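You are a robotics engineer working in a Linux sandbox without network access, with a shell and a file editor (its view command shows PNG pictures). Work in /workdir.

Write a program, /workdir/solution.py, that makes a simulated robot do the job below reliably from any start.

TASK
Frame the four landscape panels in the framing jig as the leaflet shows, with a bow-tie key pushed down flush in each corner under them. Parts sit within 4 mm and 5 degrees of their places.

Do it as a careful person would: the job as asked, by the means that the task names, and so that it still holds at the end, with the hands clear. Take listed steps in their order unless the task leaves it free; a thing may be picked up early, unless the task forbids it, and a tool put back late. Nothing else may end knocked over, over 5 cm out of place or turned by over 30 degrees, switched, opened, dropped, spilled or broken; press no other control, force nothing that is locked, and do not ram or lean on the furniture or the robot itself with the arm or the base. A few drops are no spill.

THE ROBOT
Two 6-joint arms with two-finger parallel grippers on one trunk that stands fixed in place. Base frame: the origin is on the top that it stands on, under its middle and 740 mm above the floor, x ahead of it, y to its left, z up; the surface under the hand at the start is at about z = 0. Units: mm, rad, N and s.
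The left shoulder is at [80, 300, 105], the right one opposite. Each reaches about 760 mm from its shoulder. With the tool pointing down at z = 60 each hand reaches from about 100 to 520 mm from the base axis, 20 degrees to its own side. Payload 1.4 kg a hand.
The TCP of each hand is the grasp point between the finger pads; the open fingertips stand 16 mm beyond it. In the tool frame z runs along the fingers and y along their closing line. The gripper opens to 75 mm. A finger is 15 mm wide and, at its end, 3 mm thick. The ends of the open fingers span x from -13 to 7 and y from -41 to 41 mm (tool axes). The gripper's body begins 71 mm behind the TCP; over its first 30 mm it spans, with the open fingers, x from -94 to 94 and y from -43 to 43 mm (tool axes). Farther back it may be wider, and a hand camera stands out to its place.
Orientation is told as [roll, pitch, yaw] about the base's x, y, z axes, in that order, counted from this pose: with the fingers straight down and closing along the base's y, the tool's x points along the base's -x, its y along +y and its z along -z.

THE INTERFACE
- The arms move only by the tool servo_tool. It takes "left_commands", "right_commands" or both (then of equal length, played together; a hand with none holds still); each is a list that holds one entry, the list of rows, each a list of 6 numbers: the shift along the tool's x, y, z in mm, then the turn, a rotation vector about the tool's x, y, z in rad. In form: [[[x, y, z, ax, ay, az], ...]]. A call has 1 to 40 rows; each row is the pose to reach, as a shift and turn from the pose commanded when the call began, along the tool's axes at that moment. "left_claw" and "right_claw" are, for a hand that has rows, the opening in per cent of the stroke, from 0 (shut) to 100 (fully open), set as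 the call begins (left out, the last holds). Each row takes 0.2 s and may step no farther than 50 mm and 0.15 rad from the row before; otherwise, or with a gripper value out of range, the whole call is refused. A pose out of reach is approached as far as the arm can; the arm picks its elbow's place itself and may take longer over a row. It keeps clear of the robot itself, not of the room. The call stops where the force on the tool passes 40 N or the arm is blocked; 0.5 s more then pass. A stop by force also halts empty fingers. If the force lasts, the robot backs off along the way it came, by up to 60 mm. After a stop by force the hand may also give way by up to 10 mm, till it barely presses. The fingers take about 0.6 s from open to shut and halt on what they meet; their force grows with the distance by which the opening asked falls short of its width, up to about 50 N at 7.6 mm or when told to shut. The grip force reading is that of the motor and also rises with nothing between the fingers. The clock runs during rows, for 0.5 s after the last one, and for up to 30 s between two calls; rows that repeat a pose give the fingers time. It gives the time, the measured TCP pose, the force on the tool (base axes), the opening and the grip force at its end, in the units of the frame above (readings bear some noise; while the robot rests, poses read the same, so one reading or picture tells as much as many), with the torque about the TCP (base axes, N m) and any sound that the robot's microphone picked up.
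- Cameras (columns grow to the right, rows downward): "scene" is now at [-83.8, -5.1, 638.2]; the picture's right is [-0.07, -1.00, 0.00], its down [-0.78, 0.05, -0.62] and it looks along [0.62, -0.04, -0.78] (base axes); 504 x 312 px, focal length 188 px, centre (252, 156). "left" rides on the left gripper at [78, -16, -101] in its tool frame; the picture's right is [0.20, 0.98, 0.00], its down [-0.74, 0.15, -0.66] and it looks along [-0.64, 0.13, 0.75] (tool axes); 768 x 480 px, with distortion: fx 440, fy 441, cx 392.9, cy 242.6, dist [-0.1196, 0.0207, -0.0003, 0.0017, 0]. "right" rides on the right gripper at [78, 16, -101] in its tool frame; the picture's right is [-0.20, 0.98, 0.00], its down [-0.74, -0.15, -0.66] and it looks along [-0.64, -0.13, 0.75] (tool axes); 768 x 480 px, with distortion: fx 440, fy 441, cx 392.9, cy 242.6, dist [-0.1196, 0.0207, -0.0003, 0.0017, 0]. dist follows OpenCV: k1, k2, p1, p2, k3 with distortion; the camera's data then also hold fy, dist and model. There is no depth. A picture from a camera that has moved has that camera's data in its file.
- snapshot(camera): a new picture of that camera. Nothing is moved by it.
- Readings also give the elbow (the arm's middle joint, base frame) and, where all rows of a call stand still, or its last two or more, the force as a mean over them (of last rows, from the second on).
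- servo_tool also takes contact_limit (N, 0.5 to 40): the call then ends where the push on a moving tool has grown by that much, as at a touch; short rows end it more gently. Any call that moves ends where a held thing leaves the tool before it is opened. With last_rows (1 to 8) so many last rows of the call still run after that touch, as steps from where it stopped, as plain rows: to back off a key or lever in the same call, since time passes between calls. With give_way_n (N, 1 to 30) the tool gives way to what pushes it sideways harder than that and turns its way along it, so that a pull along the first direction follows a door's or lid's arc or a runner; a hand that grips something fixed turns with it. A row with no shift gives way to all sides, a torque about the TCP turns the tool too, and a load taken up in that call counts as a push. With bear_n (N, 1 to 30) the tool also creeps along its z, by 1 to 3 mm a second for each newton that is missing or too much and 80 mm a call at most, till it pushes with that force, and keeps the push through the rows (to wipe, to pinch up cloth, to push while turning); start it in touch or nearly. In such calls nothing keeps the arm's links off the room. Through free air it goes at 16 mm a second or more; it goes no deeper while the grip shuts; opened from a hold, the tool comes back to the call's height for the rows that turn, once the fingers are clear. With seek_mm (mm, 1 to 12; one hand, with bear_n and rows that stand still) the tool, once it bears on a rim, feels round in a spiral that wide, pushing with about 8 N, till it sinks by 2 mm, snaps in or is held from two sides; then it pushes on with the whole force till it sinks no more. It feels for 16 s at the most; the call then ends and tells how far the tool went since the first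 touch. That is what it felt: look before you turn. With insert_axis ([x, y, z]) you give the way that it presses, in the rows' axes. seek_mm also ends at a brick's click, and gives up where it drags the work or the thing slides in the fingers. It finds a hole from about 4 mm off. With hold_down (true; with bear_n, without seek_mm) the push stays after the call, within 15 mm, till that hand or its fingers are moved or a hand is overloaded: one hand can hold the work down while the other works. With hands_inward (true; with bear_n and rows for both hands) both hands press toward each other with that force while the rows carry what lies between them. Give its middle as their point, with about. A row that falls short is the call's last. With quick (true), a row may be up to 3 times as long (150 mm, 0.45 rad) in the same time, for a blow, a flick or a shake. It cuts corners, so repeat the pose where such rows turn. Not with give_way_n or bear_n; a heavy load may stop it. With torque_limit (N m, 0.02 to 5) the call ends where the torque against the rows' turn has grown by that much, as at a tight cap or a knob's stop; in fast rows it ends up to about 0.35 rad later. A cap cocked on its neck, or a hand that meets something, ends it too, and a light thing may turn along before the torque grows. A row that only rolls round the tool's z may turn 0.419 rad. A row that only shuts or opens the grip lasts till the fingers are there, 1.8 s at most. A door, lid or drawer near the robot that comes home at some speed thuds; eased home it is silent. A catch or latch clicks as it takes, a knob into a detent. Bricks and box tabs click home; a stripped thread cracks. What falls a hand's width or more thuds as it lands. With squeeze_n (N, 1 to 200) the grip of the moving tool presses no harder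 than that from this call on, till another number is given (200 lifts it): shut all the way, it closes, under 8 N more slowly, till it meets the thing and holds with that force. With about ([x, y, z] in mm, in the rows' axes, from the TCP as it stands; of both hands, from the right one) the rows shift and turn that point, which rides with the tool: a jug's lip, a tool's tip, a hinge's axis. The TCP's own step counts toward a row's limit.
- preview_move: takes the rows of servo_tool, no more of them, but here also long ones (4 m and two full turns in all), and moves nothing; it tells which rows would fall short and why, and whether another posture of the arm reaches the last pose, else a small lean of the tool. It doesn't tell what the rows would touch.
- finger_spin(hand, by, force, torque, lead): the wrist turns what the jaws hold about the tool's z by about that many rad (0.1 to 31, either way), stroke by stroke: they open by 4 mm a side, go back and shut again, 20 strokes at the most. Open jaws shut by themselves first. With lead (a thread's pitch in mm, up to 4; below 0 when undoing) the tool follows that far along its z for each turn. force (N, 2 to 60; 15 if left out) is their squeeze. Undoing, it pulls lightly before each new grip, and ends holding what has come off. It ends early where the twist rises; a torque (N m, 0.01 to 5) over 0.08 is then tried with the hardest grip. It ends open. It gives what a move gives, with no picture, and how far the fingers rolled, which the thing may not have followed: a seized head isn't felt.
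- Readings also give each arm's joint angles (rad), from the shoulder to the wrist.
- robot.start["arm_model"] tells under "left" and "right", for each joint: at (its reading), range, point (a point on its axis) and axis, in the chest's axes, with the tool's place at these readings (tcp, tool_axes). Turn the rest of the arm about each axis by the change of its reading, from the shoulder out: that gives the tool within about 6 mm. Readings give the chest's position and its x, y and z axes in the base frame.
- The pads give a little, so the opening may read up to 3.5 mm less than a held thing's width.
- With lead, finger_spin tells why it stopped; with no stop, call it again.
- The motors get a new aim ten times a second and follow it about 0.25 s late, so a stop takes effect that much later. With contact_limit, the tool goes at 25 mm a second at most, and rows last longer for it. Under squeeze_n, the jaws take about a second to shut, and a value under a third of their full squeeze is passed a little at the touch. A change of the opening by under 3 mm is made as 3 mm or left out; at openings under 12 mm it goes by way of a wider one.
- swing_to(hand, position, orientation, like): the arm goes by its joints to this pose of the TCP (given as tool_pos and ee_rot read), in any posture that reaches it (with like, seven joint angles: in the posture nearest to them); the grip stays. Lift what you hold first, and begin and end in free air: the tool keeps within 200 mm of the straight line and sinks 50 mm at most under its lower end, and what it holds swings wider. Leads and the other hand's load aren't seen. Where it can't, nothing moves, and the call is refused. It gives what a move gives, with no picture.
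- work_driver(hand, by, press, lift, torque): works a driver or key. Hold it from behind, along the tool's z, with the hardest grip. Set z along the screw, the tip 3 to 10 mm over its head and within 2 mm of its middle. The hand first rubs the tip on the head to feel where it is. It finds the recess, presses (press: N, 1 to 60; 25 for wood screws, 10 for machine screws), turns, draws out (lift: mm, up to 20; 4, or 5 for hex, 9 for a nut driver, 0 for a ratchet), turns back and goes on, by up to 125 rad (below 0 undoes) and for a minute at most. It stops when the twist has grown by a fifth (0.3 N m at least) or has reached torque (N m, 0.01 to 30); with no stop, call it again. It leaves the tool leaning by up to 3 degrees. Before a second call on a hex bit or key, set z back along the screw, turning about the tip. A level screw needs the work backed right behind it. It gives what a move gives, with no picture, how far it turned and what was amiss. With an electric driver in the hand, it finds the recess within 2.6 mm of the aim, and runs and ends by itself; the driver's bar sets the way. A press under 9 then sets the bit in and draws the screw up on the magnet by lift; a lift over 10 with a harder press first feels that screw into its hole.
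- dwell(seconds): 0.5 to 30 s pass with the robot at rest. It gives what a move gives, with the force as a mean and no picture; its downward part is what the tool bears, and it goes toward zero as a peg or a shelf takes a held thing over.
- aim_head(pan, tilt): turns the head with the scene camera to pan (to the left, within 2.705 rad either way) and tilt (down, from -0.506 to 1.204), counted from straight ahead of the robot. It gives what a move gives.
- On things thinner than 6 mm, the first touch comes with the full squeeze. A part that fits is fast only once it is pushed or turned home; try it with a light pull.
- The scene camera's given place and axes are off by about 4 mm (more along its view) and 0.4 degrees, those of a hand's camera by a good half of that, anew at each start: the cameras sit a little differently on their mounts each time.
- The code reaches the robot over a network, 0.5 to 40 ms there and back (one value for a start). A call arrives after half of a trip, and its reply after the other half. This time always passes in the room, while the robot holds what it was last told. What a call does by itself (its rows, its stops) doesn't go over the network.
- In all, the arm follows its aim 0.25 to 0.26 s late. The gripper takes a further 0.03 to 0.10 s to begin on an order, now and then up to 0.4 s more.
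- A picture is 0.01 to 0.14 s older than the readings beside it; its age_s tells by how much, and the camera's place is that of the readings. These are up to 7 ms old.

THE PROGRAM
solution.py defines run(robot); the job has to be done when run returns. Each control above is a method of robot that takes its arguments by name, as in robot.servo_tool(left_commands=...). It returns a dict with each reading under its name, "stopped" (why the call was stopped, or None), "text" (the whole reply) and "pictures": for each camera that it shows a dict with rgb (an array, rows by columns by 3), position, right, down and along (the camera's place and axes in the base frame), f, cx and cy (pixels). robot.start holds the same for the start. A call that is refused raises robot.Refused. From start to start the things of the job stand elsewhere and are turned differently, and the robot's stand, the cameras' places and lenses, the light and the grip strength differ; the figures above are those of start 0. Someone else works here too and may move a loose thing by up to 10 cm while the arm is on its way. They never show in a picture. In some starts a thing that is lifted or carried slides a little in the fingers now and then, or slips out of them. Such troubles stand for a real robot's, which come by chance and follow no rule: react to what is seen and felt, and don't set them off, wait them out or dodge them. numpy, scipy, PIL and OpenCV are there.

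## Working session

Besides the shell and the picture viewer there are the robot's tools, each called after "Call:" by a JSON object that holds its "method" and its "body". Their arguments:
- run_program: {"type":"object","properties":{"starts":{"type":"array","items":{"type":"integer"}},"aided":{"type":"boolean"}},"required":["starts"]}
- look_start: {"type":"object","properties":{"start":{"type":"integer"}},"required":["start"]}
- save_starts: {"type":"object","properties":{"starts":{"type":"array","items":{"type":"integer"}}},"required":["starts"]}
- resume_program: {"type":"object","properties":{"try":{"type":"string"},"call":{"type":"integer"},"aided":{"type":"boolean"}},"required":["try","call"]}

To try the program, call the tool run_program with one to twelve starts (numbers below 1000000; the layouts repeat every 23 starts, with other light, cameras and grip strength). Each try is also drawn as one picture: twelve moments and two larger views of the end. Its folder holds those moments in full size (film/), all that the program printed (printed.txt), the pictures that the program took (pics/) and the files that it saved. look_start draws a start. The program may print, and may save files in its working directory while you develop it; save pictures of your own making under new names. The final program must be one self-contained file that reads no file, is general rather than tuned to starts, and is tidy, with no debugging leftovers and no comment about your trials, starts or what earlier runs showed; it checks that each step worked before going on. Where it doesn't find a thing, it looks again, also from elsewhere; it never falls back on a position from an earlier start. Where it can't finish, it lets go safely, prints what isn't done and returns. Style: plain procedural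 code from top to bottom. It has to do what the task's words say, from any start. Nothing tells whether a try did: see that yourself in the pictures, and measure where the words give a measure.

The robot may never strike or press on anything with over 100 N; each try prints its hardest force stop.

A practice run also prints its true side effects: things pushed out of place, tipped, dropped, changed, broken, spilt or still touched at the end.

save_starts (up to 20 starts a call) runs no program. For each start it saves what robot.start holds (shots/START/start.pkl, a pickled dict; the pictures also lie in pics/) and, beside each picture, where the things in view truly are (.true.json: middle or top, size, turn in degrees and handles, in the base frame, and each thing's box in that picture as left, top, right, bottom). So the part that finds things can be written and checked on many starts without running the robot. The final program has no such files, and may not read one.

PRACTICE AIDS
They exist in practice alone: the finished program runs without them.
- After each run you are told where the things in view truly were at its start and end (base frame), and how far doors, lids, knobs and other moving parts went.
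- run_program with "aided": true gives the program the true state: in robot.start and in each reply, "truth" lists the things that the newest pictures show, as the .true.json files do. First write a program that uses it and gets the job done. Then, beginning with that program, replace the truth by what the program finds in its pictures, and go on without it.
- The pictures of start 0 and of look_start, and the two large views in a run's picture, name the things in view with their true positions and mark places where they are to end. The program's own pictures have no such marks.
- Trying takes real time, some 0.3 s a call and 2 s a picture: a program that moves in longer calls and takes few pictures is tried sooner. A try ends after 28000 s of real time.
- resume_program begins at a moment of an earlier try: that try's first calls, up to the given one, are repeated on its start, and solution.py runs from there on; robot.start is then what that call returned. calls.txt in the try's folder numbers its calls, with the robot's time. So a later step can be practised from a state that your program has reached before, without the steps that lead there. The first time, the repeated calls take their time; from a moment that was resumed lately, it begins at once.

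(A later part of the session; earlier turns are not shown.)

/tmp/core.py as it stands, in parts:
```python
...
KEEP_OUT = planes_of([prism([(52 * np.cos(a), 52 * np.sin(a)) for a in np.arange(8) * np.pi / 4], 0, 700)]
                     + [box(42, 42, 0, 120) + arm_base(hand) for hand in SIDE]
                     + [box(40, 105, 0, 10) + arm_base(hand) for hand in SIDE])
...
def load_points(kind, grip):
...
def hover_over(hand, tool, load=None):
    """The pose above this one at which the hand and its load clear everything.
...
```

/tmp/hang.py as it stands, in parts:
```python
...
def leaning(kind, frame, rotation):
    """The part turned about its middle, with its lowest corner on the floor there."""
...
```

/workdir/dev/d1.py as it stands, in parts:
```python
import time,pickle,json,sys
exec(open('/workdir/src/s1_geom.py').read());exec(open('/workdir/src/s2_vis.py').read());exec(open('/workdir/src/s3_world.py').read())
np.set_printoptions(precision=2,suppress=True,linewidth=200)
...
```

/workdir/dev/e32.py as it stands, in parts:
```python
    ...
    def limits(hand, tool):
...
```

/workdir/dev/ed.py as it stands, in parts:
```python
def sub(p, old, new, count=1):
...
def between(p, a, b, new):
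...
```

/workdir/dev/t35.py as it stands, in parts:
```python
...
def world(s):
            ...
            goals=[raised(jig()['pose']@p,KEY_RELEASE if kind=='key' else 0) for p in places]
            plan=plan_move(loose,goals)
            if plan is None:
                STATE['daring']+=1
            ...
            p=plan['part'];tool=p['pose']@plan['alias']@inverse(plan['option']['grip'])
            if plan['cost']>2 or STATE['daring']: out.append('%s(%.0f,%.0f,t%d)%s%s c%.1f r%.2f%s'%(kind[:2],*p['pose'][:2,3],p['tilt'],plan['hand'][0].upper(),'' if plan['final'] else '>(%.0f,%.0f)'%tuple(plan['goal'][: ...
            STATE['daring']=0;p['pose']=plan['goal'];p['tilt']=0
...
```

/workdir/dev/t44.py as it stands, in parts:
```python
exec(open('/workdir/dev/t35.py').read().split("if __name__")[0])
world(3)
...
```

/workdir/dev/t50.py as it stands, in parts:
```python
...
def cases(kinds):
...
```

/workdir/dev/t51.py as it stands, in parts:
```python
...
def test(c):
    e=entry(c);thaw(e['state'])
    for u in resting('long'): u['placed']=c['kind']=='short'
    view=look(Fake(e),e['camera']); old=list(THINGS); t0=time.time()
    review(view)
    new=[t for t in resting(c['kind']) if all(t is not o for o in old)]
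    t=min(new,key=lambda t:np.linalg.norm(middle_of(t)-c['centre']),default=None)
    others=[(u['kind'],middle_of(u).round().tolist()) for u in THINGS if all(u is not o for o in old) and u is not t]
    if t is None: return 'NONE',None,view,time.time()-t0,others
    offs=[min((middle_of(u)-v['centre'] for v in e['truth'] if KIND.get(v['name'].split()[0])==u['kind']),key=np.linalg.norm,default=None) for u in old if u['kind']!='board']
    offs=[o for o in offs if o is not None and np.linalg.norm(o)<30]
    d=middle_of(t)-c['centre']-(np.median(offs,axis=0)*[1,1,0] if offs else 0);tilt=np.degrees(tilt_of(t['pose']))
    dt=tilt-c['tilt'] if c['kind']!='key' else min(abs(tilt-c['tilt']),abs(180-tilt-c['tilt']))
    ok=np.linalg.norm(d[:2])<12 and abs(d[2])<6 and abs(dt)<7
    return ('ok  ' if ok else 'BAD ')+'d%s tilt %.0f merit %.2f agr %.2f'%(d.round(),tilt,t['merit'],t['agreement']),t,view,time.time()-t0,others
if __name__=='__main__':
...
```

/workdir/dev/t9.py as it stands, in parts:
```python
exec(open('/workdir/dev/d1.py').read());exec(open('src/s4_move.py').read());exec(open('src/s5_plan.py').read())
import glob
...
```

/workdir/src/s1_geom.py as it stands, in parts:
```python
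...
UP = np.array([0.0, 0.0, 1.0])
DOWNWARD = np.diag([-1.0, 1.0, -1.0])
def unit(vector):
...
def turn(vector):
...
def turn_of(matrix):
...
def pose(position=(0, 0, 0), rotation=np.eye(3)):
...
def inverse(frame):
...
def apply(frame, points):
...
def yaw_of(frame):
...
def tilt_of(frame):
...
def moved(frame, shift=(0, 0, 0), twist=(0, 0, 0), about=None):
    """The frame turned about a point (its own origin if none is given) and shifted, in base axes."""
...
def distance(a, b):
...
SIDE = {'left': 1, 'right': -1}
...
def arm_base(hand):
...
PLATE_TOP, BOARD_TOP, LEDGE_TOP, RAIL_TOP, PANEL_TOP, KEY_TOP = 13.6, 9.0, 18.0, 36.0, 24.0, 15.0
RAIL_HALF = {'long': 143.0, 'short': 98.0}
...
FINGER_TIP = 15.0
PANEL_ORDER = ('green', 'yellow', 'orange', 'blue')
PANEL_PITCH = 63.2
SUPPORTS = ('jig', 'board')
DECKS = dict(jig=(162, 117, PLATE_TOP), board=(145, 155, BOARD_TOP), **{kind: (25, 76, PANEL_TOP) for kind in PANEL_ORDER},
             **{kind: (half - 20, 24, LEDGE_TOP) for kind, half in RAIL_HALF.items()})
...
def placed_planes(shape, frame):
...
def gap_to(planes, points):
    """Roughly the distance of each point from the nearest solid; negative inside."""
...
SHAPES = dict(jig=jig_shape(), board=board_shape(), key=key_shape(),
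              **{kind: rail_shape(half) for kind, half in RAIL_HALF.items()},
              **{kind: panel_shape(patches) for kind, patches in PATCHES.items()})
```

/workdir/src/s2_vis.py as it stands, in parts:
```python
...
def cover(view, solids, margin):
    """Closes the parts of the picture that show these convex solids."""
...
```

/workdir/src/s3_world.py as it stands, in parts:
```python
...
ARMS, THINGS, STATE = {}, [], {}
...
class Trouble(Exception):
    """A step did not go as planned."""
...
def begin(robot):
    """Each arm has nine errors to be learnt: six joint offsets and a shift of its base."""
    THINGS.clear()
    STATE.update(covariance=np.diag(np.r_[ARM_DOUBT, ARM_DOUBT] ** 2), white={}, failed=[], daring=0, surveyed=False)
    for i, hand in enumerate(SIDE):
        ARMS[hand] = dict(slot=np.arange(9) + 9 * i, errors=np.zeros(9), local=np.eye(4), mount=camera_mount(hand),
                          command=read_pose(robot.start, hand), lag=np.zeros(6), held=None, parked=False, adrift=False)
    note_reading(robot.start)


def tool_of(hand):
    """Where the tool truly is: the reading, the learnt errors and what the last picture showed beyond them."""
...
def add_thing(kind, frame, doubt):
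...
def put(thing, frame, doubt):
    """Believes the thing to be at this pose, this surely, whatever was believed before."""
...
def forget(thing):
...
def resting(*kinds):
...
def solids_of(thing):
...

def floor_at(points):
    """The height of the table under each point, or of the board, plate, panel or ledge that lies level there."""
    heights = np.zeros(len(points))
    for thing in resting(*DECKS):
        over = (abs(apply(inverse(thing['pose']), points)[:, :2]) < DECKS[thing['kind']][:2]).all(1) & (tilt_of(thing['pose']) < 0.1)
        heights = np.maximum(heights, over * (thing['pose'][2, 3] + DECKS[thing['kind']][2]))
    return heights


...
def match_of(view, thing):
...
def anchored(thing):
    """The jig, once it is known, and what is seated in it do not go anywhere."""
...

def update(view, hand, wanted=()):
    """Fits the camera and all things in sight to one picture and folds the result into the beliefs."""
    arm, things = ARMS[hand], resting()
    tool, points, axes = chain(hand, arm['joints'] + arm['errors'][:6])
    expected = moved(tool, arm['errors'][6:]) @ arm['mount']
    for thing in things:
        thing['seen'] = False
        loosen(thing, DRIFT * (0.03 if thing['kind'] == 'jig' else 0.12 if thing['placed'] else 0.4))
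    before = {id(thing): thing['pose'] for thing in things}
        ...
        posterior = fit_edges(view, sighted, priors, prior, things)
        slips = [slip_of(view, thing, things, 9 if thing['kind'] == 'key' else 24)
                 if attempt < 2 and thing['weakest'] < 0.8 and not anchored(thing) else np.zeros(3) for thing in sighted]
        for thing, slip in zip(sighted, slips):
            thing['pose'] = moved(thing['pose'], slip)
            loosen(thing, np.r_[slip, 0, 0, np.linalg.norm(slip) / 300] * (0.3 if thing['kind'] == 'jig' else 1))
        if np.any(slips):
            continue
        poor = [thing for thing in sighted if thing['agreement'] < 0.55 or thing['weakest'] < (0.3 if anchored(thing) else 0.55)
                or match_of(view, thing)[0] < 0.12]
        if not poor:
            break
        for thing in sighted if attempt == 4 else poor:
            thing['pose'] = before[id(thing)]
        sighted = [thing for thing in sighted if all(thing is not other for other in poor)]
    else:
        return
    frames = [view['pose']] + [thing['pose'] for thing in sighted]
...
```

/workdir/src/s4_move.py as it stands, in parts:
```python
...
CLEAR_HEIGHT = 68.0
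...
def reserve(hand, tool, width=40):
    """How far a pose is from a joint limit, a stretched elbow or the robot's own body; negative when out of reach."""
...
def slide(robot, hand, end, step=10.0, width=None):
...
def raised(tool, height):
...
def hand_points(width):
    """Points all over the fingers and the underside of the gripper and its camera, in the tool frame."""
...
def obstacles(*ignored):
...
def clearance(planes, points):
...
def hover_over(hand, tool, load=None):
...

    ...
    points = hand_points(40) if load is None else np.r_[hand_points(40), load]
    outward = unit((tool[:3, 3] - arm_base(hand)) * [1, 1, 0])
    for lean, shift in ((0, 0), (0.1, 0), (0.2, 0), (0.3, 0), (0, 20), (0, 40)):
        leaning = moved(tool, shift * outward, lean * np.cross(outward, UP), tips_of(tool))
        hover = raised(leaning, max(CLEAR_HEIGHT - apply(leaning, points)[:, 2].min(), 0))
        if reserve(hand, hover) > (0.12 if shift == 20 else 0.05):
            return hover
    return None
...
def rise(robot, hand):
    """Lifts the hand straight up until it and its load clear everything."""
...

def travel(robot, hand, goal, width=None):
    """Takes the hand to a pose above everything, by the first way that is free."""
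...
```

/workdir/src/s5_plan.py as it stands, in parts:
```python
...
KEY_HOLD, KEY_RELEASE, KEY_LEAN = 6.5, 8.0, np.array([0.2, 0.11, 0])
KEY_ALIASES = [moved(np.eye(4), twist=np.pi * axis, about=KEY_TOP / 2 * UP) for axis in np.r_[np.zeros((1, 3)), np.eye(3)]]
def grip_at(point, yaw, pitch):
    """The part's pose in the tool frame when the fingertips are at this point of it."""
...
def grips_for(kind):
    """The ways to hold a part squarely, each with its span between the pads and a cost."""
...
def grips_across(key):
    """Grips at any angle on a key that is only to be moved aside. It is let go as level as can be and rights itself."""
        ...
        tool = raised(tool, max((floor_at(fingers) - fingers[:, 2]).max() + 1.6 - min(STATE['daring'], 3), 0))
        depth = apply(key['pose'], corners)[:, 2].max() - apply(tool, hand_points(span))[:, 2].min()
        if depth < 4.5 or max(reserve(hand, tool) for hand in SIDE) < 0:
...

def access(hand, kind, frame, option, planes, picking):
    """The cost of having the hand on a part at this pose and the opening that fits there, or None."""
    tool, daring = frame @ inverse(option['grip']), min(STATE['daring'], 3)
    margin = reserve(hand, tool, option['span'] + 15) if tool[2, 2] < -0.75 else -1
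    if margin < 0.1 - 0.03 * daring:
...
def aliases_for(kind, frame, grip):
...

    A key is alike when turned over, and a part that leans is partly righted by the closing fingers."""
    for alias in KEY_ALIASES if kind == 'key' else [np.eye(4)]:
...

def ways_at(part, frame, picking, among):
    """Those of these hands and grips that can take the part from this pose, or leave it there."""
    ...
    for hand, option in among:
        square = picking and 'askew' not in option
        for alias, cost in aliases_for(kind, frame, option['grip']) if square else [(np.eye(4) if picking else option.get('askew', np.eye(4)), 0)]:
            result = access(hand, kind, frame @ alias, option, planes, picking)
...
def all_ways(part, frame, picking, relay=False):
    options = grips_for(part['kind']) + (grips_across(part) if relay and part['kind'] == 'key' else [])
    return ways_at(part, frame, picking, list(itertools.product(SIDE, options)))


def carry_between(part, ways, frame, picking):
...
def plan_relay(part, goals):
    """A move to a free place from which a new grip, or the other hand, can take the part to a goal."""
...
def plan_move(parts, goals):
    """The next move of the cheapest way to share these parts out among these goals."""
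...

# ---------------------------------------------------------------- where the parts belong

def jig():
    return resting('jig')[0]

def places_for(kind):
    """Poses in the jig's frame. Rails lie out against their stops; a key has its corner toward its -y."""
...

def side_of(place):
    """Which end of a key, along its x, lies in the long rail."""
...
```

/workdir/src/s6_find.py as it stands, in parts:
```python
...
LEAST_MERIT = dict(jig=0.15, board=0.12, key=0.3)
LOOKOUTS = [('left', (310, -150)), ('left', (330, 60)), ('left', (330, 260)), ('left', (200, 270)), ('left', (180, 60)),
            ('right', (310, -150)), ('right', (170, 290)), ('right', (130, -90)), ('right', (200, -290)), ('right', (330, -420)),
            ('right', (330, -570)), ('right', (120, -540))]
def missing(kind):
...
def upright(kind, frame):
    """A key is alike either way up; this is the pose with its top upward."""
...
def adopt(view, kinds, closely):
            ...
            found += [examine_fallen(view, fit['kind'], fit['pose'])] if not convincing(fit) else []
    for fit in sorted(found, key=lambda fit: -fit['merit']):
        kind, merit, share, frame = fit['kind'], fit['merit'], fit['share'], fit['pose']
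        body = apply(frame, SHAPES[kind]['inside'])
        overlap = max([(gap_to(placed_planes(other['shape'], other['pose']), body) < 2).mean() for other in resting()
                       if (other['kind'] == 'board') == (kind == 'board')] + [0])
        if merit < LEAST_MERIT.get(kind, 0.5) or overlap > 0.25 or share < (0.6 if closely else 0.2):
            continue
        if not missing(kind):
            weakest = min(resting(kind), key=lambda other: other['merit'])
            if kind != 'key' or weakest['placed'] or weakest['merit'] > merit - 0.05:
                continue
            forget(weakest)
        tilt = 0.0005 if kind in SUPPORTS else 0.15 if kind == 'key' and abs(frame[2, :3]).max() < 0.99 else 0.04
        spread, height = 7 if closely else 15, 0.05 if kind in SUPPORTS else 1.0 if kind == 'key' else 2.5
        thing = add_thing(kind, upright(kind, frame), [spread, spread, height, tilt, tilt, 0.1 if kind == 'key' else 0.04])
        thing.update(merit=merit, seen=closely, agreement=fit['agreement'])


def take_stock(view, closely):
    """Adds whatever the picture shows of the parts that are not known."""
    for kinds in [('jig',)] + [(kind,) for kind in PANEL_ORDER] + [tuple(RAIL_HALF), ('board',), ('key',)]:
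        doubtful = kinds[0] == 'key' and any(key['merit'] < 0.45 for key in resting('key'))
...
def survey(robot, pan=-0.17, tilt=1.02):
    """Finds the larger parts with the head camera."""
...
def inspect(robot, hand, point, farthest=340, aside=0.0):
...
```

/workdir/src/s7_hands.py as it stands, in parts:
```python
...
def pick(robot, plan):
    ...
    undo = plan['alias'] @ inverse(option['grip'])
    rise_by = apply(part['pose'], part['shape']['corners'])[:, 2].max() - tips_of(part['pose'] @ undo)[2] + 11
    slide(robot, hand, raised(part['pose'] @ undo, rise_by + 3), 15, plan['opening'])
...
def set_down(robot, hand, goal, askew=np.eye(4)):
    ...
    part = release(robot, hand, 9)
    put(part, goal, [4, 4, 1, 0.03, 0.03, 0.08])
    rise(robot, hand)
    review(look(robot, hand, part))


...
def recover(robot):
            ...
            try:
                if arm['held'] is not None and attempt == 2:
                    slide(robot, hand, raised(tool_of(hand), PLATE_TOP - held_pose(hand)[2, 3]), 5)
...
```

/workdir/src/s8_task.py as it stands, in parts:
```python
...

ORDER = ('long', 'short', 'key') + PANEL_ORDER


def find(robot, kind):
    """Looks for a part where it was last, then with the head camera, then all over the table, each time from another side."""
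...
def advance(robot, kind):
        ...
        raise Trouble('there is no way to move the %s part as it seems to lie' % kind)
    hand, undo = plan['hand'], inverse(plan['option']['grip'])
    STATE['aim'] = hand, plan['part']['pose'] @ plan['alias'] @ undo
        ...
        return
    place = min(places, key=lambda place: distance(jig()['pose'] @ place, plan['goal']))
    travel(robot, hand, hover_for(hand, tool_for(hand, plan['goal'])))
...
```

View /workdir/pics/m1.png

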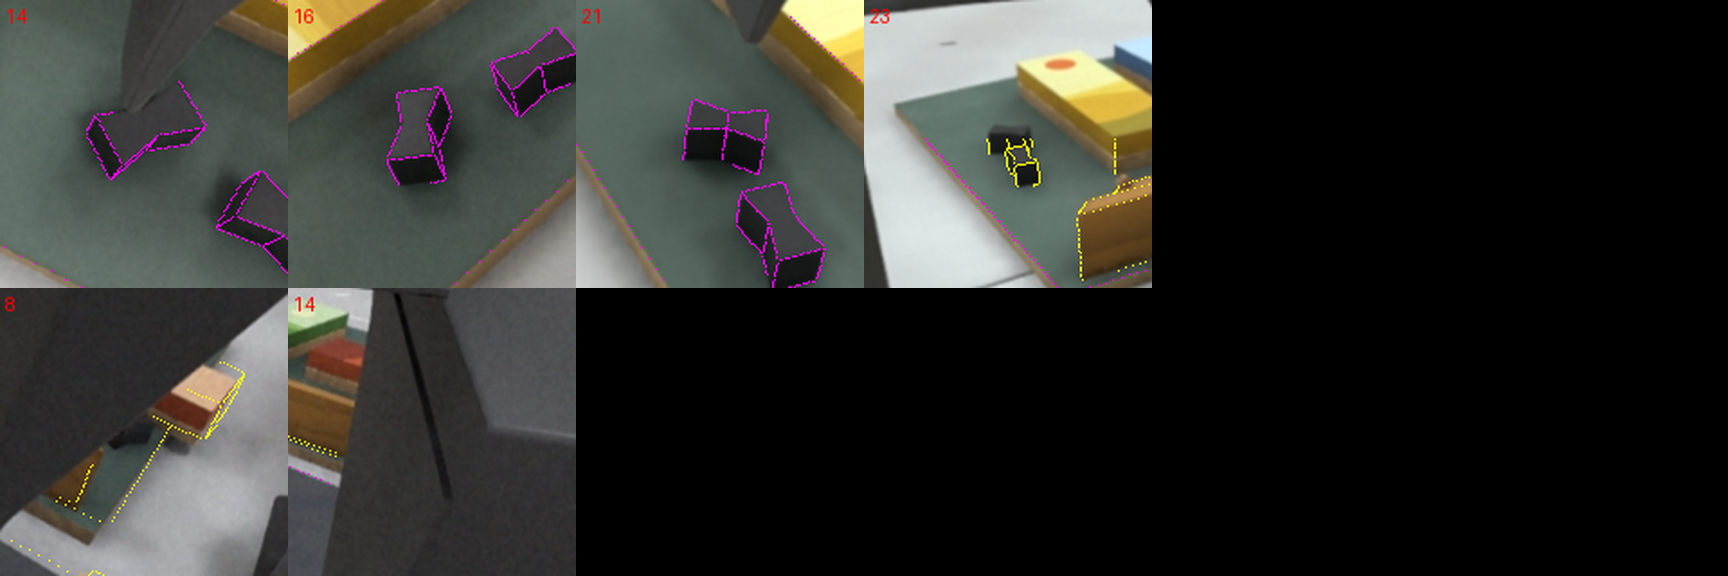

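```bash
cd /workdir && cat > /tmp/p.py <<'EOF'
exec(open('/workdir/dev/ed.py').read())
# --- find
between('s6_find.py', "    for fit in sorted(found, key=lambda fit: -fit['merit']):\n        kind, merit", "def take_stock", '''    for fit in sorted(found, key=lambda fit: -fit['merit']):
        kind, frame = fit['kind'], fit['pose']
        body = apply(frame, SHAPES[kind]['inside'])
        overlap = max([(gap_to(placed_planes(other['shape'], other['pose']), body) < 2).mean() for other in resting()
                       if (other['kind'] == 'board') == (kind == 'board')] + [0])
        share = match_of(rest, fit)[1] if kind == 'key' else fit['share']
        if fit['merit'] < LEAST_MERIT.get(kind, 0.5) or overlap > 0.25 or share < (0.6 if closely else 0.2):
            continue
        if not missing(kind):
            weakest = min(resting(kind), key=lambda other: other['merit'] + other['placed'])
            if kind != 'key' or weakest['placed'] or weakest['merit'] > fit['merit'] - 0.05:
                continue
            forget(weakest)
        tilt = 0.0005 if kind in SUPPORTS else 0.15 if kind == 'key' and abs(frame[2, :3]).max() < 0.99 else 0.04
        spread, height = 7 if closely else 15, 0.05 if kind in SUPPORTS else 1.0 if kind == 'key' else 2.5
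        thing = add_thing(kind, upright(kind, frame), [spread, spread, height, tilt, tilt, 0.1 if kind == 'key' else 0.04])
        thing.update(merit=fit['merit'], seen=closely)
        cover(rest, solids_of(thing), 1)


''')
# --- world
between('s3_world.py', "        poor = [thing for thing in sighted if thing['agreement'] < 0.55", "        if not poor:", "        poor = [thing for thing in sighted if not fits_well(view, thing)]\n")
sub('s3_world.py', "def update(view, hand, wanted=()):", '''def fits_well(view, thing):
    colour = match_of(view, thing)[0]
    agreement, weakest = (0.55, 0.3) if anchored(thing) else (0.48, 0.38) if thing['kind'] == 'key' and colour > 0.3 else (0.55, 0.55)
    return thing['agreement'] > agreement and thing['weakest'] > weakest and colour > 0.12


def update(view, hand, wanted=()):''')
# --- move
sub('s4_move.py', '''    outward = unit((tool[:3, 3] - arm_base(hand)) * [1, 1, 0])
    for lean, shift''', '''    outward = unit((tool[:3, 3] - arm_base(hand)) * [1, 1, 0])
    height = max([CLEAR_HEIGHT] + [top_of(thing) + 10 for thing in resting() if distance(thing['pose'], tool) < 180])
    for lean, shift''')
sub('s4_move.py', "max(CLEAR_HEIGHT - apply(leaning, points)[:, 2].min(), 0)", "max(height - apply(leaning, points)[:, 2].min(), 0)")
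sub('s3_world.py', "def floor_at(points):", '''def top_of(thing):
    return (thing['shape']['corners'] @ thing['pose'][2, :3]).max() + thing['pose'][2, 3]


def floor_at(points):''')
sub('s7_hands.py', "apply(part['pose'], part['shape']['corners'])[:, 2].max() - tips_of", "top_of(part) - tips_of")
sub('s5_plan.py', "depth = apply(key['pose'], corners)[:, 2].max() - apply", "depth = top_of(key) - apply")
sub('s4_move.py', "def travel(robot, hand, goal, width=None):", '''def back_out(robot, hand):
    """Takes a short step in the direction that best frees the arm from its own body and its limits."""
    tool, width, planes = tool_of(hand), ARMS[hand]['width'], obstacles()
    steps = [moved(tool, 25 * unit(way)) for way in itertools.product((0, 1, -1), (0, 1, -1), (1, 0)) if any(way)]
    slide(robot, hand, max(steps, key=lambda step: reserve(hand, step, width) + min(clearance(planes, apply(step, hand_points(width))), 2) / 30))


def travel(robot, hand, goal, width=None):''')
sub('s7_hands.py', '''                if arm['held'] is not None and attempt == 2:''', '''                if attempt and arm['adrift']:
                    back_out(robot, hand)
                if arm['held'] is not None and attempt == 2:''')
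sub('s7_hands.py', '''    put(part, goal, [4, 4, 1, 0.03, 0.03, 0.08])
    rise(robot, hand)''', '''    put(part, goal, [4, 4, 1, 0.03, 0.03, 0.08])
    if part['kind'] in RAIL_HALF and tilt_of(askew) > 0.1:
        slide(robot, hand, tool_of(hand) @ pose([0, 0, -28]), 3)
    rise(robot, hand)''')
# --- plan
sub('s5_plan.py', "def access(hand, kind, frame, option, planes, picking):", '''def grips_on_edge():
    """Grips on the ledge of a rail that lies on its side. It is let go tipped so far that it falls upright."""
    on_side, askew = pose(rotation=turn([np.pi / 2, 0, 0])), moved(np.eye(4), twist=[0.72, 0, 0], about=np.array([0, -24, 0]))
    return [dict(grip=grip_at([along, -LEDGE_TOP / 2, 10], flip, pitch) @ on_side, span=LEDGE_TOP, cost=abs(pitch) + abs(along) / 25, askew=askew)
            for along, flip, pitch in itertools.product((0, 10, -10), (0, np.pi), (0.15, 0, -0.2, -0.4))]


def access(hand, kind, frame, option, planes, picking):''')
sub('s5_plan.py', "if tool[2, 2] < -0.75 else -1", "if tool[2, 2] < (-0.6 if 'askew' in option and kind != 'key' else -0.75) else -1")
between('s5_plan.py', "    A key is alike when turned over, and a part that leans", "def ways_at(", '''    A key is alike when turned over. The closing fingers can tip a light part: one that leans is partly righted,
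    and a rail that is hard to reach can be taken with the hand leaning."""
    for alias in KEY_ALIASES if kind == 'key' else [np.eye(4)]:
        tool = frame @ alias @ inverse(grip)
        roll = np.arctan2(tool[2, 1], -tool[2, 2])
        twists = [np.clip(roll, -0.35, 0.35)] * int(0.08 < abs(roll) < 0.9 and kind not in PANEL_ORDER)
        twists += [0.2, -0.2, 0.4, -0.4] * int(kind in RAIL_HALF and STATE['daring'] > 0 and abs(roll) < 0.9)
        for twist in [0] + twists:
            yield alias @ inverse(grip) @ moved(np.eye(4), twist=[twist, 0, 0], about=(FINGER_TIP - 5) * UP) @ grip, abs(roll) + 2 * abs(twist)


''')
sub('s5_plan.py', "square = picking and 'askew' not in option\n", "square = picking and ('askew' not in option or kind != 'key')\n")
sub('s5_plan.py', '''    options = grips_for(part['kind']) + (grips_across(part) if relay and part['kind'] == 'key' else [])
''', '''    options = grips_for(part['kind'])
    if relay:
        options += grips_across(part) if part['kind'] == 'key' else grips_on_edge() if part['kind'] in RAIL_HALF else []
''')
sub('s5_plan.py', '''

# ---------------------------------------------------------------- where the parts belong
''', '''

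def plan_clearing(parts, goals):
    """A move that takes away a loose neighbour without which one of these parts could be reached."""
    for part, other in itertools.product(parts, resting(*ORDER)):
        if other is not part and not other['placed'] and distance(part['pose'], other['pose']) < 200:
            forget(other)
            helps = plan_move([part], goals) is not None
            THINGS.append(other)
            plan = plan_relay(other, goals_for(other['kind'])) if helps else None
            if plan:
                return plan
    return None


# ---------------------------------------------------------------- where the parts belong
''')
sub('s5_plan.py', "def side_of(place):", '''def goals_for(kind):
    """Where the parts of this kind that are not in place yet are to be let go."""
    taken = [part['place'] for part in resting(kind) if part['placed']]
    return [raised(jig()['pose'] @ place, KEY_RELEASE * (kind == 'key')) for place in places_for(kind)
            if all(distance(place, other) > 20 for other in taken)]


def on_jig(part):
    return (abs(apply(inverse(jig()['pose']) @ part['pose'], part['shape']['inside'])[:, :2]) < DECKS['jig'][:2]).all(1).any()


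def side_of(place):''')
sub('s8_task.py', "ORDER = ('long', 'short', 'key') + PANEL_ORDER\n\n\n", "")
sub('s1_geom.py', "PANEL_PITCH = 63.2\n", "PANEL_PITCH = 63.2\nORDER = ('long', 'short', 'key') + PANEL_ORDER\n")
between('s8_task.py', "def find(robot, kind):", "    hand, undo = plan['hand']", '''def loose_parts(kind):
    return [part for part in resting(kind) if not part['placed']]


def find(robot, kind):
    """Looks for a lost part where it was last. If none is at hand then, looks with the head camera and all over the table."""
    point, lacking = STATE.pop('lost_at', None), missing(kind)
    if point is not None and lacking:
        near, far = sorted(SIDE, key=lambda hand: np.linalg.norm(point - arm_base(hand)))
        for hand, aside in ((near, 0), (near, 0.7), (near, -0.7), (far, 0)):
            if missing(kind) >= lacking:
                inspect(robot, hand, point, 280, aside)
    if not loose_parts(kind):
        STATE['searches'] += 1
        if kind != 'key':
            survey(robot)
    for hand, spot in LOOKOUTS:
        if not loose_parts(kind):
            inspect(robot, hand, spot, 340, (-0.6, 0.6, 0)[STATE['searches'] % 3])
    if not loose_parts(kind):
        raise Trouble('no %s part can be found' % kind)


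def advance(robot, kind):
    """Makes one move toward seating a part of this kind: to its place, or to where it can be taken better."""
    find(robot, kind)
    loose, goals = loose_parts(kind), goals_for(kind)
    loose = [part for part in loose if on_jig(part) and kind != 'key'] or loose
    plan = plan_move(loose, goals) or STATE['daring'] and plan_clearing(loose, goals)
    if not plan:
        STATE['lost_at'], STATE['daring'] = loose[0]['pose'][:3, 3], STATE['daring'] + 1
        forget(loose[0])
        raise Trouble('there is no way to move the %s part as it seems to lie' % kind)
''')
sub('s8_task.py', "place = min(places, key=lambda place: distance(jig()['pose'] @ place, plan['goal']))", "place = min(places_for(kind), key=lambda place: distance(jig()['pose'] @ place, plan['goal']))")
sub('s3_world.py', "daring=0, surveyed=False)", "daring=0, searches=0, surveyed=False)")
s=open('/workdir/dev/t35.py').read()
s=s.replace("plan=plan_move(loose,goals)\n","plan=plan_move(loose,goals) or STATE['daring'] and plan_clearing(loose,goals) or None\n").replace("%(kind[:2],*p['pose']","%(p['kind'][:2],*p['pose']")
open('/workdir/dev/t35.py','w').write(s)
EOF
python3 /tmp/p.py && ./build.sh && python3 dev/t35.py 11 0 & 
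cat > /workdir/dev/t58.py <<'EOF'
exec(open('/workdir/dev/t51.py').read().split("if __name__=='__main__':\n    cs=cases(sys.argv[1].split(','));k")[0])
# plans for dropped parts
for c in cases(sys.argv[1].split(',')):
    if c['second'] or c['tilt']<float(sys.argv[2]): continue
    r,t,view,dt,_=test(c)
    if t is None: print(c['run'],c['n'],'none');continue
    for u in resting('long'):
        if u['placed']: forget(u)
    t0=time.time()
    for STATE['daring'] in range(4):
        p=plan_move([t],goals_for(t['kind'])) or STATE['daring'] and plan_clearing([t],goals_for(t['kind']))
        if p: break
    print(c['run'][4:],c['n'],c['kind'],c['centre'],c['tilt'],r[:3],'->',p and '%s %s %s goal %s yaw %.0f cost %.1f D%d alias %.2f'%(p['part']['kind'],p['hand'],'askew' if 'askew' in p['option'] else p['final'],p['goal'][:2,3].round(),np.degrees(yaw_of(p['goal'])),p['cost'],STATE['daring'],np.linalg.norm(turn_of(p['alias']))),'%.0fs'%(time.time()-t0),flush=True)
EOF
sleep 3; cd /workdir; python3 dev/t58.py short,long,green,yellow,orange,blue 9; wait
```

```text
2177 solution.py
11 16s sh(428,-478,t0)R c2.3 r0.21 | ke(178,-365,t0)R>(185,25) c4.8 r0.15 | ke(156,269,t0)R>(185,25) c5.7 r0.02 D3 | ke(185,25,t0)L c0.4 r0.52 D3 | or(216,-424,t0)R c3.4 r0.46
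0 4s sh(426,-547,t0)R c3.3 r0.28 | ke(167,295,t44)L>(135,25) c10.6 r0.11 | or(246,-591,t0)R c2.2 r0.43Traceback (most recent call last):
  File "/workdir/dev/t58.py", line 5, in <module>
    r,t,view,dt,_=test(c)
                  ~~~~^^^
  File "<string>", line 18, in test
KeyError: 'agreement'
```

```bash
cd /workdir && sed -i "s/t\['agreement'\])/t.get('agreement',0))/" dev/t51.py && export OMP_NUM_THREADS=1 && (python3 dev/t58.py short,long 9 > /tmp/o0.txt 2>&1 & python3 dev/t58.py green,yellow,orange,blue 9 > /tmp/o1.txt 2>&1; wait; cat /tmp/o0.txt /tmp/o1.txt); cat > dev/t59.py <<'EOF'
exec(open('/workdir/dev/t35.py').read().split("if __name__")[0])
world(11)
print([(t['kind'],t['pose'][:3,3].round().tolist(),round(np.degrees(yaw_of(t['pose'])))) for t in THINGS if t['pose'][1,3]>100])
for t in resting(*RAIL_HALF): forget(t)
key=min(resting('key'),key=lambda t:np.linalg.norm(t['pose'][:2,3]-[156,269]))
for d in range(4):
    STATE['daring']=d
    rows=[]
    for o in grips_for('key')+grips_across(key):
        tool=key['pose']@inverse(o['grip'])
        for h in SIDE:
            r=reserve(h,tool,o['span']+15)
            if r>-0.02:
                pts=apply(tool,hand_points(o['span']+7));rows.append((r,h,round(np.degrees(yaw_of(tool[:3,:3]@DOWNWARD))),round(tool[2,2],2),round(clearance(obstacles(key),pts),1),round(clearance(KEEP_OUT,pts),1),hover_over(h,tool,load_points('key',o['grip'])) is not None))
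    if d in (0,):
        for r in sorted(rows,key=lambda r:-r[0])[:14]: print(d,'%.2f'%r[0],r[1:])
EOF
python3 dev/t59.py
```

```text
start0 46 short [ 439. -316.   24.] 90.0 ok  -> short right askew goal [ 310. -300.] yaw 180 cost 3.7 D0 alias 0.00 3s
start1 45 short [458. 167.  33.] 90.0 ok  -> short left askew goal [ 160. -125.] yaw 90 cost 4.2 D0 alias 0.00 4s
start1 88 short [ 504. -492.   29.] 69.0 BAD -> short right askew goal [135. -75.] yaw -135 cost 3.4 D0 alias 0.00 2s
start14 84 short [ 480. -335.   24.] 90.0 BAD -> short right True goal [ 311. -270.] yaw 0 cost 2.3 D0 alias 0.35 0s
start15 84 short [ 497. -347.   24.] 90.0 ok  -> short right askew goal [ 310. -375.] yaw 0 cost 6.6 D0 alias 0.00 3s
start16 48 short [376.  63.  64.] 17.0 ok  -> short left True goal [320. -32.] yaw 180 cost 0.8 D0 alias 0.00 0s
start16 66 long [ 301. -318.   37.] 12.0 ok  -> long right True goal [ 245. -151.] yaw -90 cost 0.3 D0 alias 0.00 0s
start16 84 short [ 471. -342.   25.] 19.0 ok  -> short right True goal [320. -32.] yaw 180 cost 3.6 D0 alias 0.35 0s
start18 70 short [386.  30.  61.] 14.0 ok  -> short right True goal [ 149. -119.] yaw -95 cost 1.2 D0 alias 0.00 0s
start20 64 long [345.  20.  40.] 14.0 ok  -> long left True goal [ 242. -151.] yaw -90 cost 0.8 D0 alias 0.00 0s
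start22 48 long [ 311. -257.   38.] 9.0 ok  -> long right True goal [ 245. -105.] yaw -91 cost 0.2 D0 alias 0.00 0s
start22 65 short [ 455. -270.   29.] 9.0 ok  -> short right True goal [ 318. -225.] yaw -1 cost 1.3 D0 alias 0.16 0s
start5 86 short [430. 140.  33.] 90.0 ok  -> short left askew goal [410. 175.] yaw 90 cost 3.4 D0 alias 0.00 5s
start0 113 green [ 370. -445.   36.] 11.0 ok  -> green right True goal [ 195. -137.] yaw 2 cost 0.2 D0 alias 0.00 0s
start0 150 yellow [326. 205.  43.] 17.0 ok  -> yellow left True goal [ 259. -134.] yaw 2 cost 0.5 D0 alias 0.00 0s
start14 119 orange [ 376. -440.   40.] 23.0 ok  -> orange right True goal [ 310. -182.] yaw -90 cost 1.8 D0 alias 0.00 0s
start14 156 green [ 439. -413.   33.] 35.0 ok  -> None 2s
start15 138 orange [ 331. -374.   45.] 22.0 ok  -> orange right True goal [ 316. -185.] yaw -91 cost 0.9 D0 alias 0.00 0s
start17 90 orange [ 343. -378.   40.] 14.0 ok  -> orange right True goal [ 306. -182.] yaw -90 cost 0.3 D0 alias 0.00 0s
start17 128 green [ 375. -467.   41.] 15.0 ok  -> green right True goal [306. -55.] yaw -90 cost 0.7 D0 alias 0.00 0s
start18 87 yellow [302.  84.  47.] 20.0 ok  -> yellow left True goal [ 237. -126.] yaw -5 cost 0.3 D0 alias 0.00 0s
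start22 146 blue [317. 146.  38.] 12.0 ok  -> blue right True goal [ 319. -200.] yaw -91 cost 2.6 D0 alias 0.00 0s
start5 164 yellow [294. 109.  29.] 20.0 ok  -> yellow left True goal [ 319. -118.] yaw -89 cost 1.2 D0 alias 0.00 0s
[('board', [302.0, 212.0, 0.0], -88), ('short', [447.0, 291.0, 9.0], -59), ('key', [178.0, 172.0, 8.0], 11), ('key', [156.0, 269.0, 8.0], -22), ('yellow', [253.0, 240.0, 9.0], 1), ('blue', [327.0, 277.0, 9.0], 7)]
0 0.23 ('left', 34, np.float64(-0.85), np.float64(1.8), np.float64(18.3), True)
0 0.18 ('left', 23, np.float64(-0.85), np.float64(1.8), np.float64(23.7), True)
0 0.17 ('right', 124, np.float64(-0.76), np.float64(1.6), np.float64(15.4), True)
0 0.16 ('left', 45, np.float64(-0.85), np.float64(2.6), np.float64(18.3), True)
0 0.16 ('left', 22, np.float64(-0.92), np.float64(2.7), np.float64(14.4), True)
0 0.15 ('left', 34, np.float64(-0.92), np.float64(2.7), np.float64(14.4), True)
0 0.14 ('right', 112, np.float64(-0.76), np.float64(1.0), np.float64(12.3), True)
0 0.13 ('left', 11, np.float64(-0.85), np.float64(1.8), np.float64(28.2), True)
0 0.11 ('right', 101, np.float64(-0.76), np.float64(2.4), np.float64(10.8), True)
0 0.10 ('left', 23, np.float64(-0.98), np.float64(3.1), np.float64(3.6), True)
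0 0.09 ('right', 124, np.float64(-0.83), np.float64(2.4), np.float64(9.2), True)
0 0.09 ('left', 56, np.float64(-0.85), np.float64(2.6), np.float64(18.3), True)
0 0.09 ('left', 45, np.float64(-0.92), np.float64(2.7), np.float64(12.6), True)
0 0.09 ('left', 11, np.float64(-0.92), np.float64(2.7), np.float64(14.4), True)
```

```bash
cd /workdir && ls && wc -l src/*.py && cat build.sh && cat src/dbg.py
```

```text
build.sh
dbg_000.jpg
dev
pics
runs
shots
solution.py
src
start0
tab.py
   191 src/dbg.py
   305 src/s1_geom.py
   251 src/s2_vis.py
   280 src/s3_world.py
   302 src/s4_move.py
   232 src/s5_plan.py
   212 src/s6_find.py
   139 src/s7_hands.py
   265 src/s8_task.py
  2177 total
#!/bin/bash
cd /workdir; cat src/s[1-9]_*.py > /tmp/core.py
if [ "$1" = final ]; then cp /tmp/core.py solution.py; else cat /tmp/core.py src/dbg.py $@ > solution.py; fi
python3 -c "exec(open('/workdir/solution.py').read())" && wc -l solution.py

# ================================================================ practice hooks
import pickle, time, copy, traceback
np.set_printoptions(precision=2, suppress=True, linewidth=220)
DBG = dict(n=0, t=0.0, truth=None, log=[], lines=[], t0=time.time())
KIND = {'framing': 'jig', 'long': 'long', 'short': 'short', 'bow-tie': 'key', 'moulding': 'board', 'picture': 'board',
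        'green': 'green', 'yellow': 'yellow', 'orange': 'orange', 'blue': 'blue'}


def say(*a):
    DBG['lines'].append('%6.1f ' % DBG['t'] + ' '.join(str(x) for x in a))
    if DBG.get('live'):
        open('dbg.txt', 'a').write(DBG['lines'][-1] + '\n')


def six(d):
    return '[' + ' '.join('%.1f' % v for v in np.asarray(d) * [1, 1, 1, 57.3, 57.3, 57.3]) + ']'


def rel(a, b):
    d = inverse(a) @ b
    return six(np.r_[d[:3, 3], turn_of(d)])


def freeze():
    things = [{k: v for k, v in t.items() if k != 'shape'} for t in THINGS]
    arms = {h: {k: (v if k != 'held' else None if v is None else [t is v for t in THINGS].index(True)) for k, v in a.items()} for h, a in ARMS.items()}
    return copy.deepcopy((things, arms, STATE))


def thaw(state):
    things, arms, st = copy.deepcopy(state)
    THINGS[:] = [dict(t, shape=SHAPES[t['kind']]) for t in things]
    for h, a in arms.items():
        ARMS[h] = dict(a, held=None if a['held'] is None else THINGS[a['held']])
    STATE.clear(); STATE.update(st)


def overlay(view, things, scale=1, colours=None):
    im = np.array(Image.fromarray(view['image'].clip(0, 255).astype(np.uint8)).resize((view['image'].shape[1] * scale, view['image'].shape[0] * scale), Image.BICUBIC))
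    v = dict(view, open=np.ones_like(view['open']))
    v['open'][[0, -1]] = False; v['open'][:, [0, -1]] = False
    for i, t in enumerate(things):
        p, _ = edge_points(v if t.get('inhand') else view, apply(t['pose'], t['shape']['edges']), stack_planes([placed_planes(u['shape'], u['pose']) for u in things]), 0.8)
        u = ((project(view, p)[0] + .5) * scale).astype(int)
        im[u[:, 1].clip(0, im.shape[0] - 1), u[:, 0].clip(0, im.shape[1] - 1)] = (0, 255, 255) if t.get('inhand') else (255, 0, 255) if t.get('seen', True) else (255, 255, 0)
    return im


class Spy:
    def __init__(self, robot):
        self.robot, self.start, self.Refused = robot, robot.start, robot.Refused
        self.calls = 0

    def __getattr__(self, name):
        def call(**kw):
            if name == 'snapshot':
                before = freeze()
            if time.time() - DBG['t0'] > globals().get('LIMIT', 2700):
                raise KeyError('out of real time')
            r = getattr(self.robot, name)(**kw)
            self.calls += 1
            DBG['t'] = r.get('t', DBG['t'])
            if name == 'snapshot':
                DBG['truth'] = r.get('truth')
                DBG['n'] = self.calls
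                pic = r['pictures'][kw['camera']]
                DBG['log'].append(dict(n=self.calls, camera=kw['camera'], state=before, pic={k: v for k, v in pic.items() if k != 'rgb'}, truth=r.get('truth')))
            else:
                odd = [l for l in r['text'].splitlines() if not l.startswith(('t:', 'left_', 'right_', 'chest', 'head', 'truth', 'left joints', 'right joints'))]
                if odd:
                    say('TEXT', self.calls, ' / '.join(odd)[:400])
            DBG['reply'] = r if name != 'snapshot' else DBG.get('reply')
            return r
        return call


def wrap_fn(name, after):
    inner = globals()[name]

    def outer(*a, **k):
        r = inner(*a, **k)
        after(r, *a, **k)
        return r
    globals()[name] = outer


def nearest_place(t):
    places = places_for(t['kind'])
    return min(((jig()['pose'] @ p if t['kind'] != 'key' else seat_of(p)) @ f for p in places for f in ([np.eye(4)] if t['kind'] != 'key' else [np.eye(4), level(0, 0, 0, np.pi)])), key=lambda p: distance(p, t['pose']) + abs(wrap(yaw_of(p) - yaw_of(t['pose']))))


def true_text(t):
    tr = DBG['truth'] or []
    for u in tr:
        if u['name'] == 'framing jig':
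            DBG['jig'] = level(*u['centre'][:2], 0, np.radians(u['yaw']))
    same = [u for u in tr if KIND.get(u['name'].split()[0]) == t['kind']]
    if not same or 'jig' not in DBG:
        return ''
    u = min(same, key=lambda u: np.linalg.norm(np.array(u['centre']) - middle_of(t)))
    J = DBG['jig'] if abs(wrap(yaw_of(DBG['jig']) - yaw_of(jig()['pose']))) < 1 else DBG['jig'] @ level(0, 0, 0, np.pi)
    P = min((J @ p for p in places_for(t['kind'])), key=lambda p: np.linalg.norm(p[:3, 3] - u['centre']))
    d = apply(inverse(P), u['centre']) - [0, 0, u['size'][2] / 2]
    return ' TRUE[%.1f %.1f %.1f t%d y%.0f]' % (*d, u['tilt'], np.degrees(wrap(2 * (np.radians(u['yaw']) - yaw_of(P)))) / 2)


def after_look(view, robot, hand, *wanted):
    arm = ARMS[hand]
    things = resting()
    txt = ' '.join('%s%.2f' % (t['kind'][:2], t['agreement']) for t in things if t.get('seen'))
    tool = tool_of(hand)
    loc = change(inverse(arm['local']) @ tool, tool)
    if arm['held'] is not None:
        t = dict(arm['held'], pose=held_pose(hand), inhand=True)
        things = things + [t]
        txt += ' | held %.2f' % t.get('agreement', -1)
        if distance(nearest_place(t), t['pose']) < 70:
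            txt += ' off' + rel(nearest_place(t), t['pose'])
    for t in ([things[-1]] if arm['held'] is not None else wanted):
        if distance(nearest_place(t), t['pose']) < 30:
            txt += true_text(t)
    for t in wanted:
        if distance(nearest_place(t), t['pose']) < 12:
            txt += ' | off' + rel(nearest_place(t), t['pose'])
    say('look', DBG['n'], hand[0], 'loc' + six(loc), txt)
    Image.fromarray(overlay(view, things)[::-1, ::-1]).save('dbg_%03d.jpg' % DBG['n'], quality=90)


def after_survey(r, robot, *a):
    say('survey', DBG['n'], ' '.join('%s(%.0f,%.0f,%.0f)' % (t['kind'][:2], *t['pose'][:2, 3], np.degrees(yaw_of(t['pose']))) for t in THINGS))


def after_plan(p, *a):
    if p:
        g = inverse(p['option']['grip'])
        say('PLAN', p['part']['kind'], p['part']['pose'][:2, 3].round(), p['hand'], 'final' if p['final'] else 'relay', p['goal'][:2, 3].round(), 'pitch %.0f' % np.degrees(np.arccos(-g[2, 2])), 'cost %.1f' % p['cost'], 'open', p['opening'])


def after_pick(r, robot, plan):
    say('picked', 'w', ARMS[plan['hand']]['width'], 'grip err', six(change(inverse(plan['option']['grip']), inverse(plan['part']['grip']))))


def after_ease(r, robot, hand, poses, force=None):
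    t = ARMS[hand]['held']
    if t is not None:
        t = dict(t, pose=held_pose(hand))
        say('   ease', rel(nearest_place(t), t['pose']), 'aim', rel(nearest_place(t), poses[-1] @ t['grip']), 'F', np.array(DBG['reply'][hand + '_force']))
    else:
        say('   ease', six(change(poses[-1] @ pose([0, 0, 15]), tool_of(hand) @ pose([0, 0, 15]))), 'F', np.array(DBG['reply'][hand + '_force']))


def checkpoint(r, robot, kind):
    say('DONE', kind, seated(kind), 'call', robot.calls)
    pickle.dump(freeze(), open('state_%d.pkl' % robot.calls, 'wb'))


def say_print(*a, real=print):
    say('PRINT', *a)
    if a and str(a[0]).startswith(('sim', 'Not', 'The')):
        real(*a)


wrap_fn('ease', after_ease)
wrap_fn('advance', checkpoint)
wrap_fn('look', after_look)
wrap_fn('survey', after_survey)
wrap_fn('plan_move', after_plan)
wrap_fn('pick', after_pick)
wrap_fn('calibrate_mount', lambda r, robot, hand: say('mount', hand, r, six(change(camera_mount(hand), ARMS[hand]['mount']))))
real_run = run


def run(robot):
    import faulthandler
    faulthandler.dump_traceback_later(globals().get('WATCHDOG', 2900), exit=True, file=open('hang.txt', 'w'))
    spy = Spy(robot)
    globals()['print'] = say_print
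    DBG['live'] = True
    try:
        (globals().get('experiment') or real_run)(spy)
    except Exception:
        say(' | '.join(l.strip() for l in traceback.format_exc().splitlines() if not l.strip().startswith(('~','^','Trace')))[-420:].replace('File "solution.py", ',''))
        print('The run crashed', DBG['lines'][-1])
    for h, a in ARMS.items():
        say(h, 'errors', np.degrees(a['errors'][:6]), a['errors'][6:])
    DBG['live'] = False
    pickle.dump(dict(log=DBG['log'], final=freeze()), open('log.pkl', 'wb'))
    open('dbg.txt', 'w').write('\n'.join(DBG['lines']) + '\n')
    faulthandler.cancel_dump_traceback_later()
    print('sim %.0f s, real %.0f s, calls %d' % (DBG['t'], time.time() - DBG['t0'], spy.calls))
```

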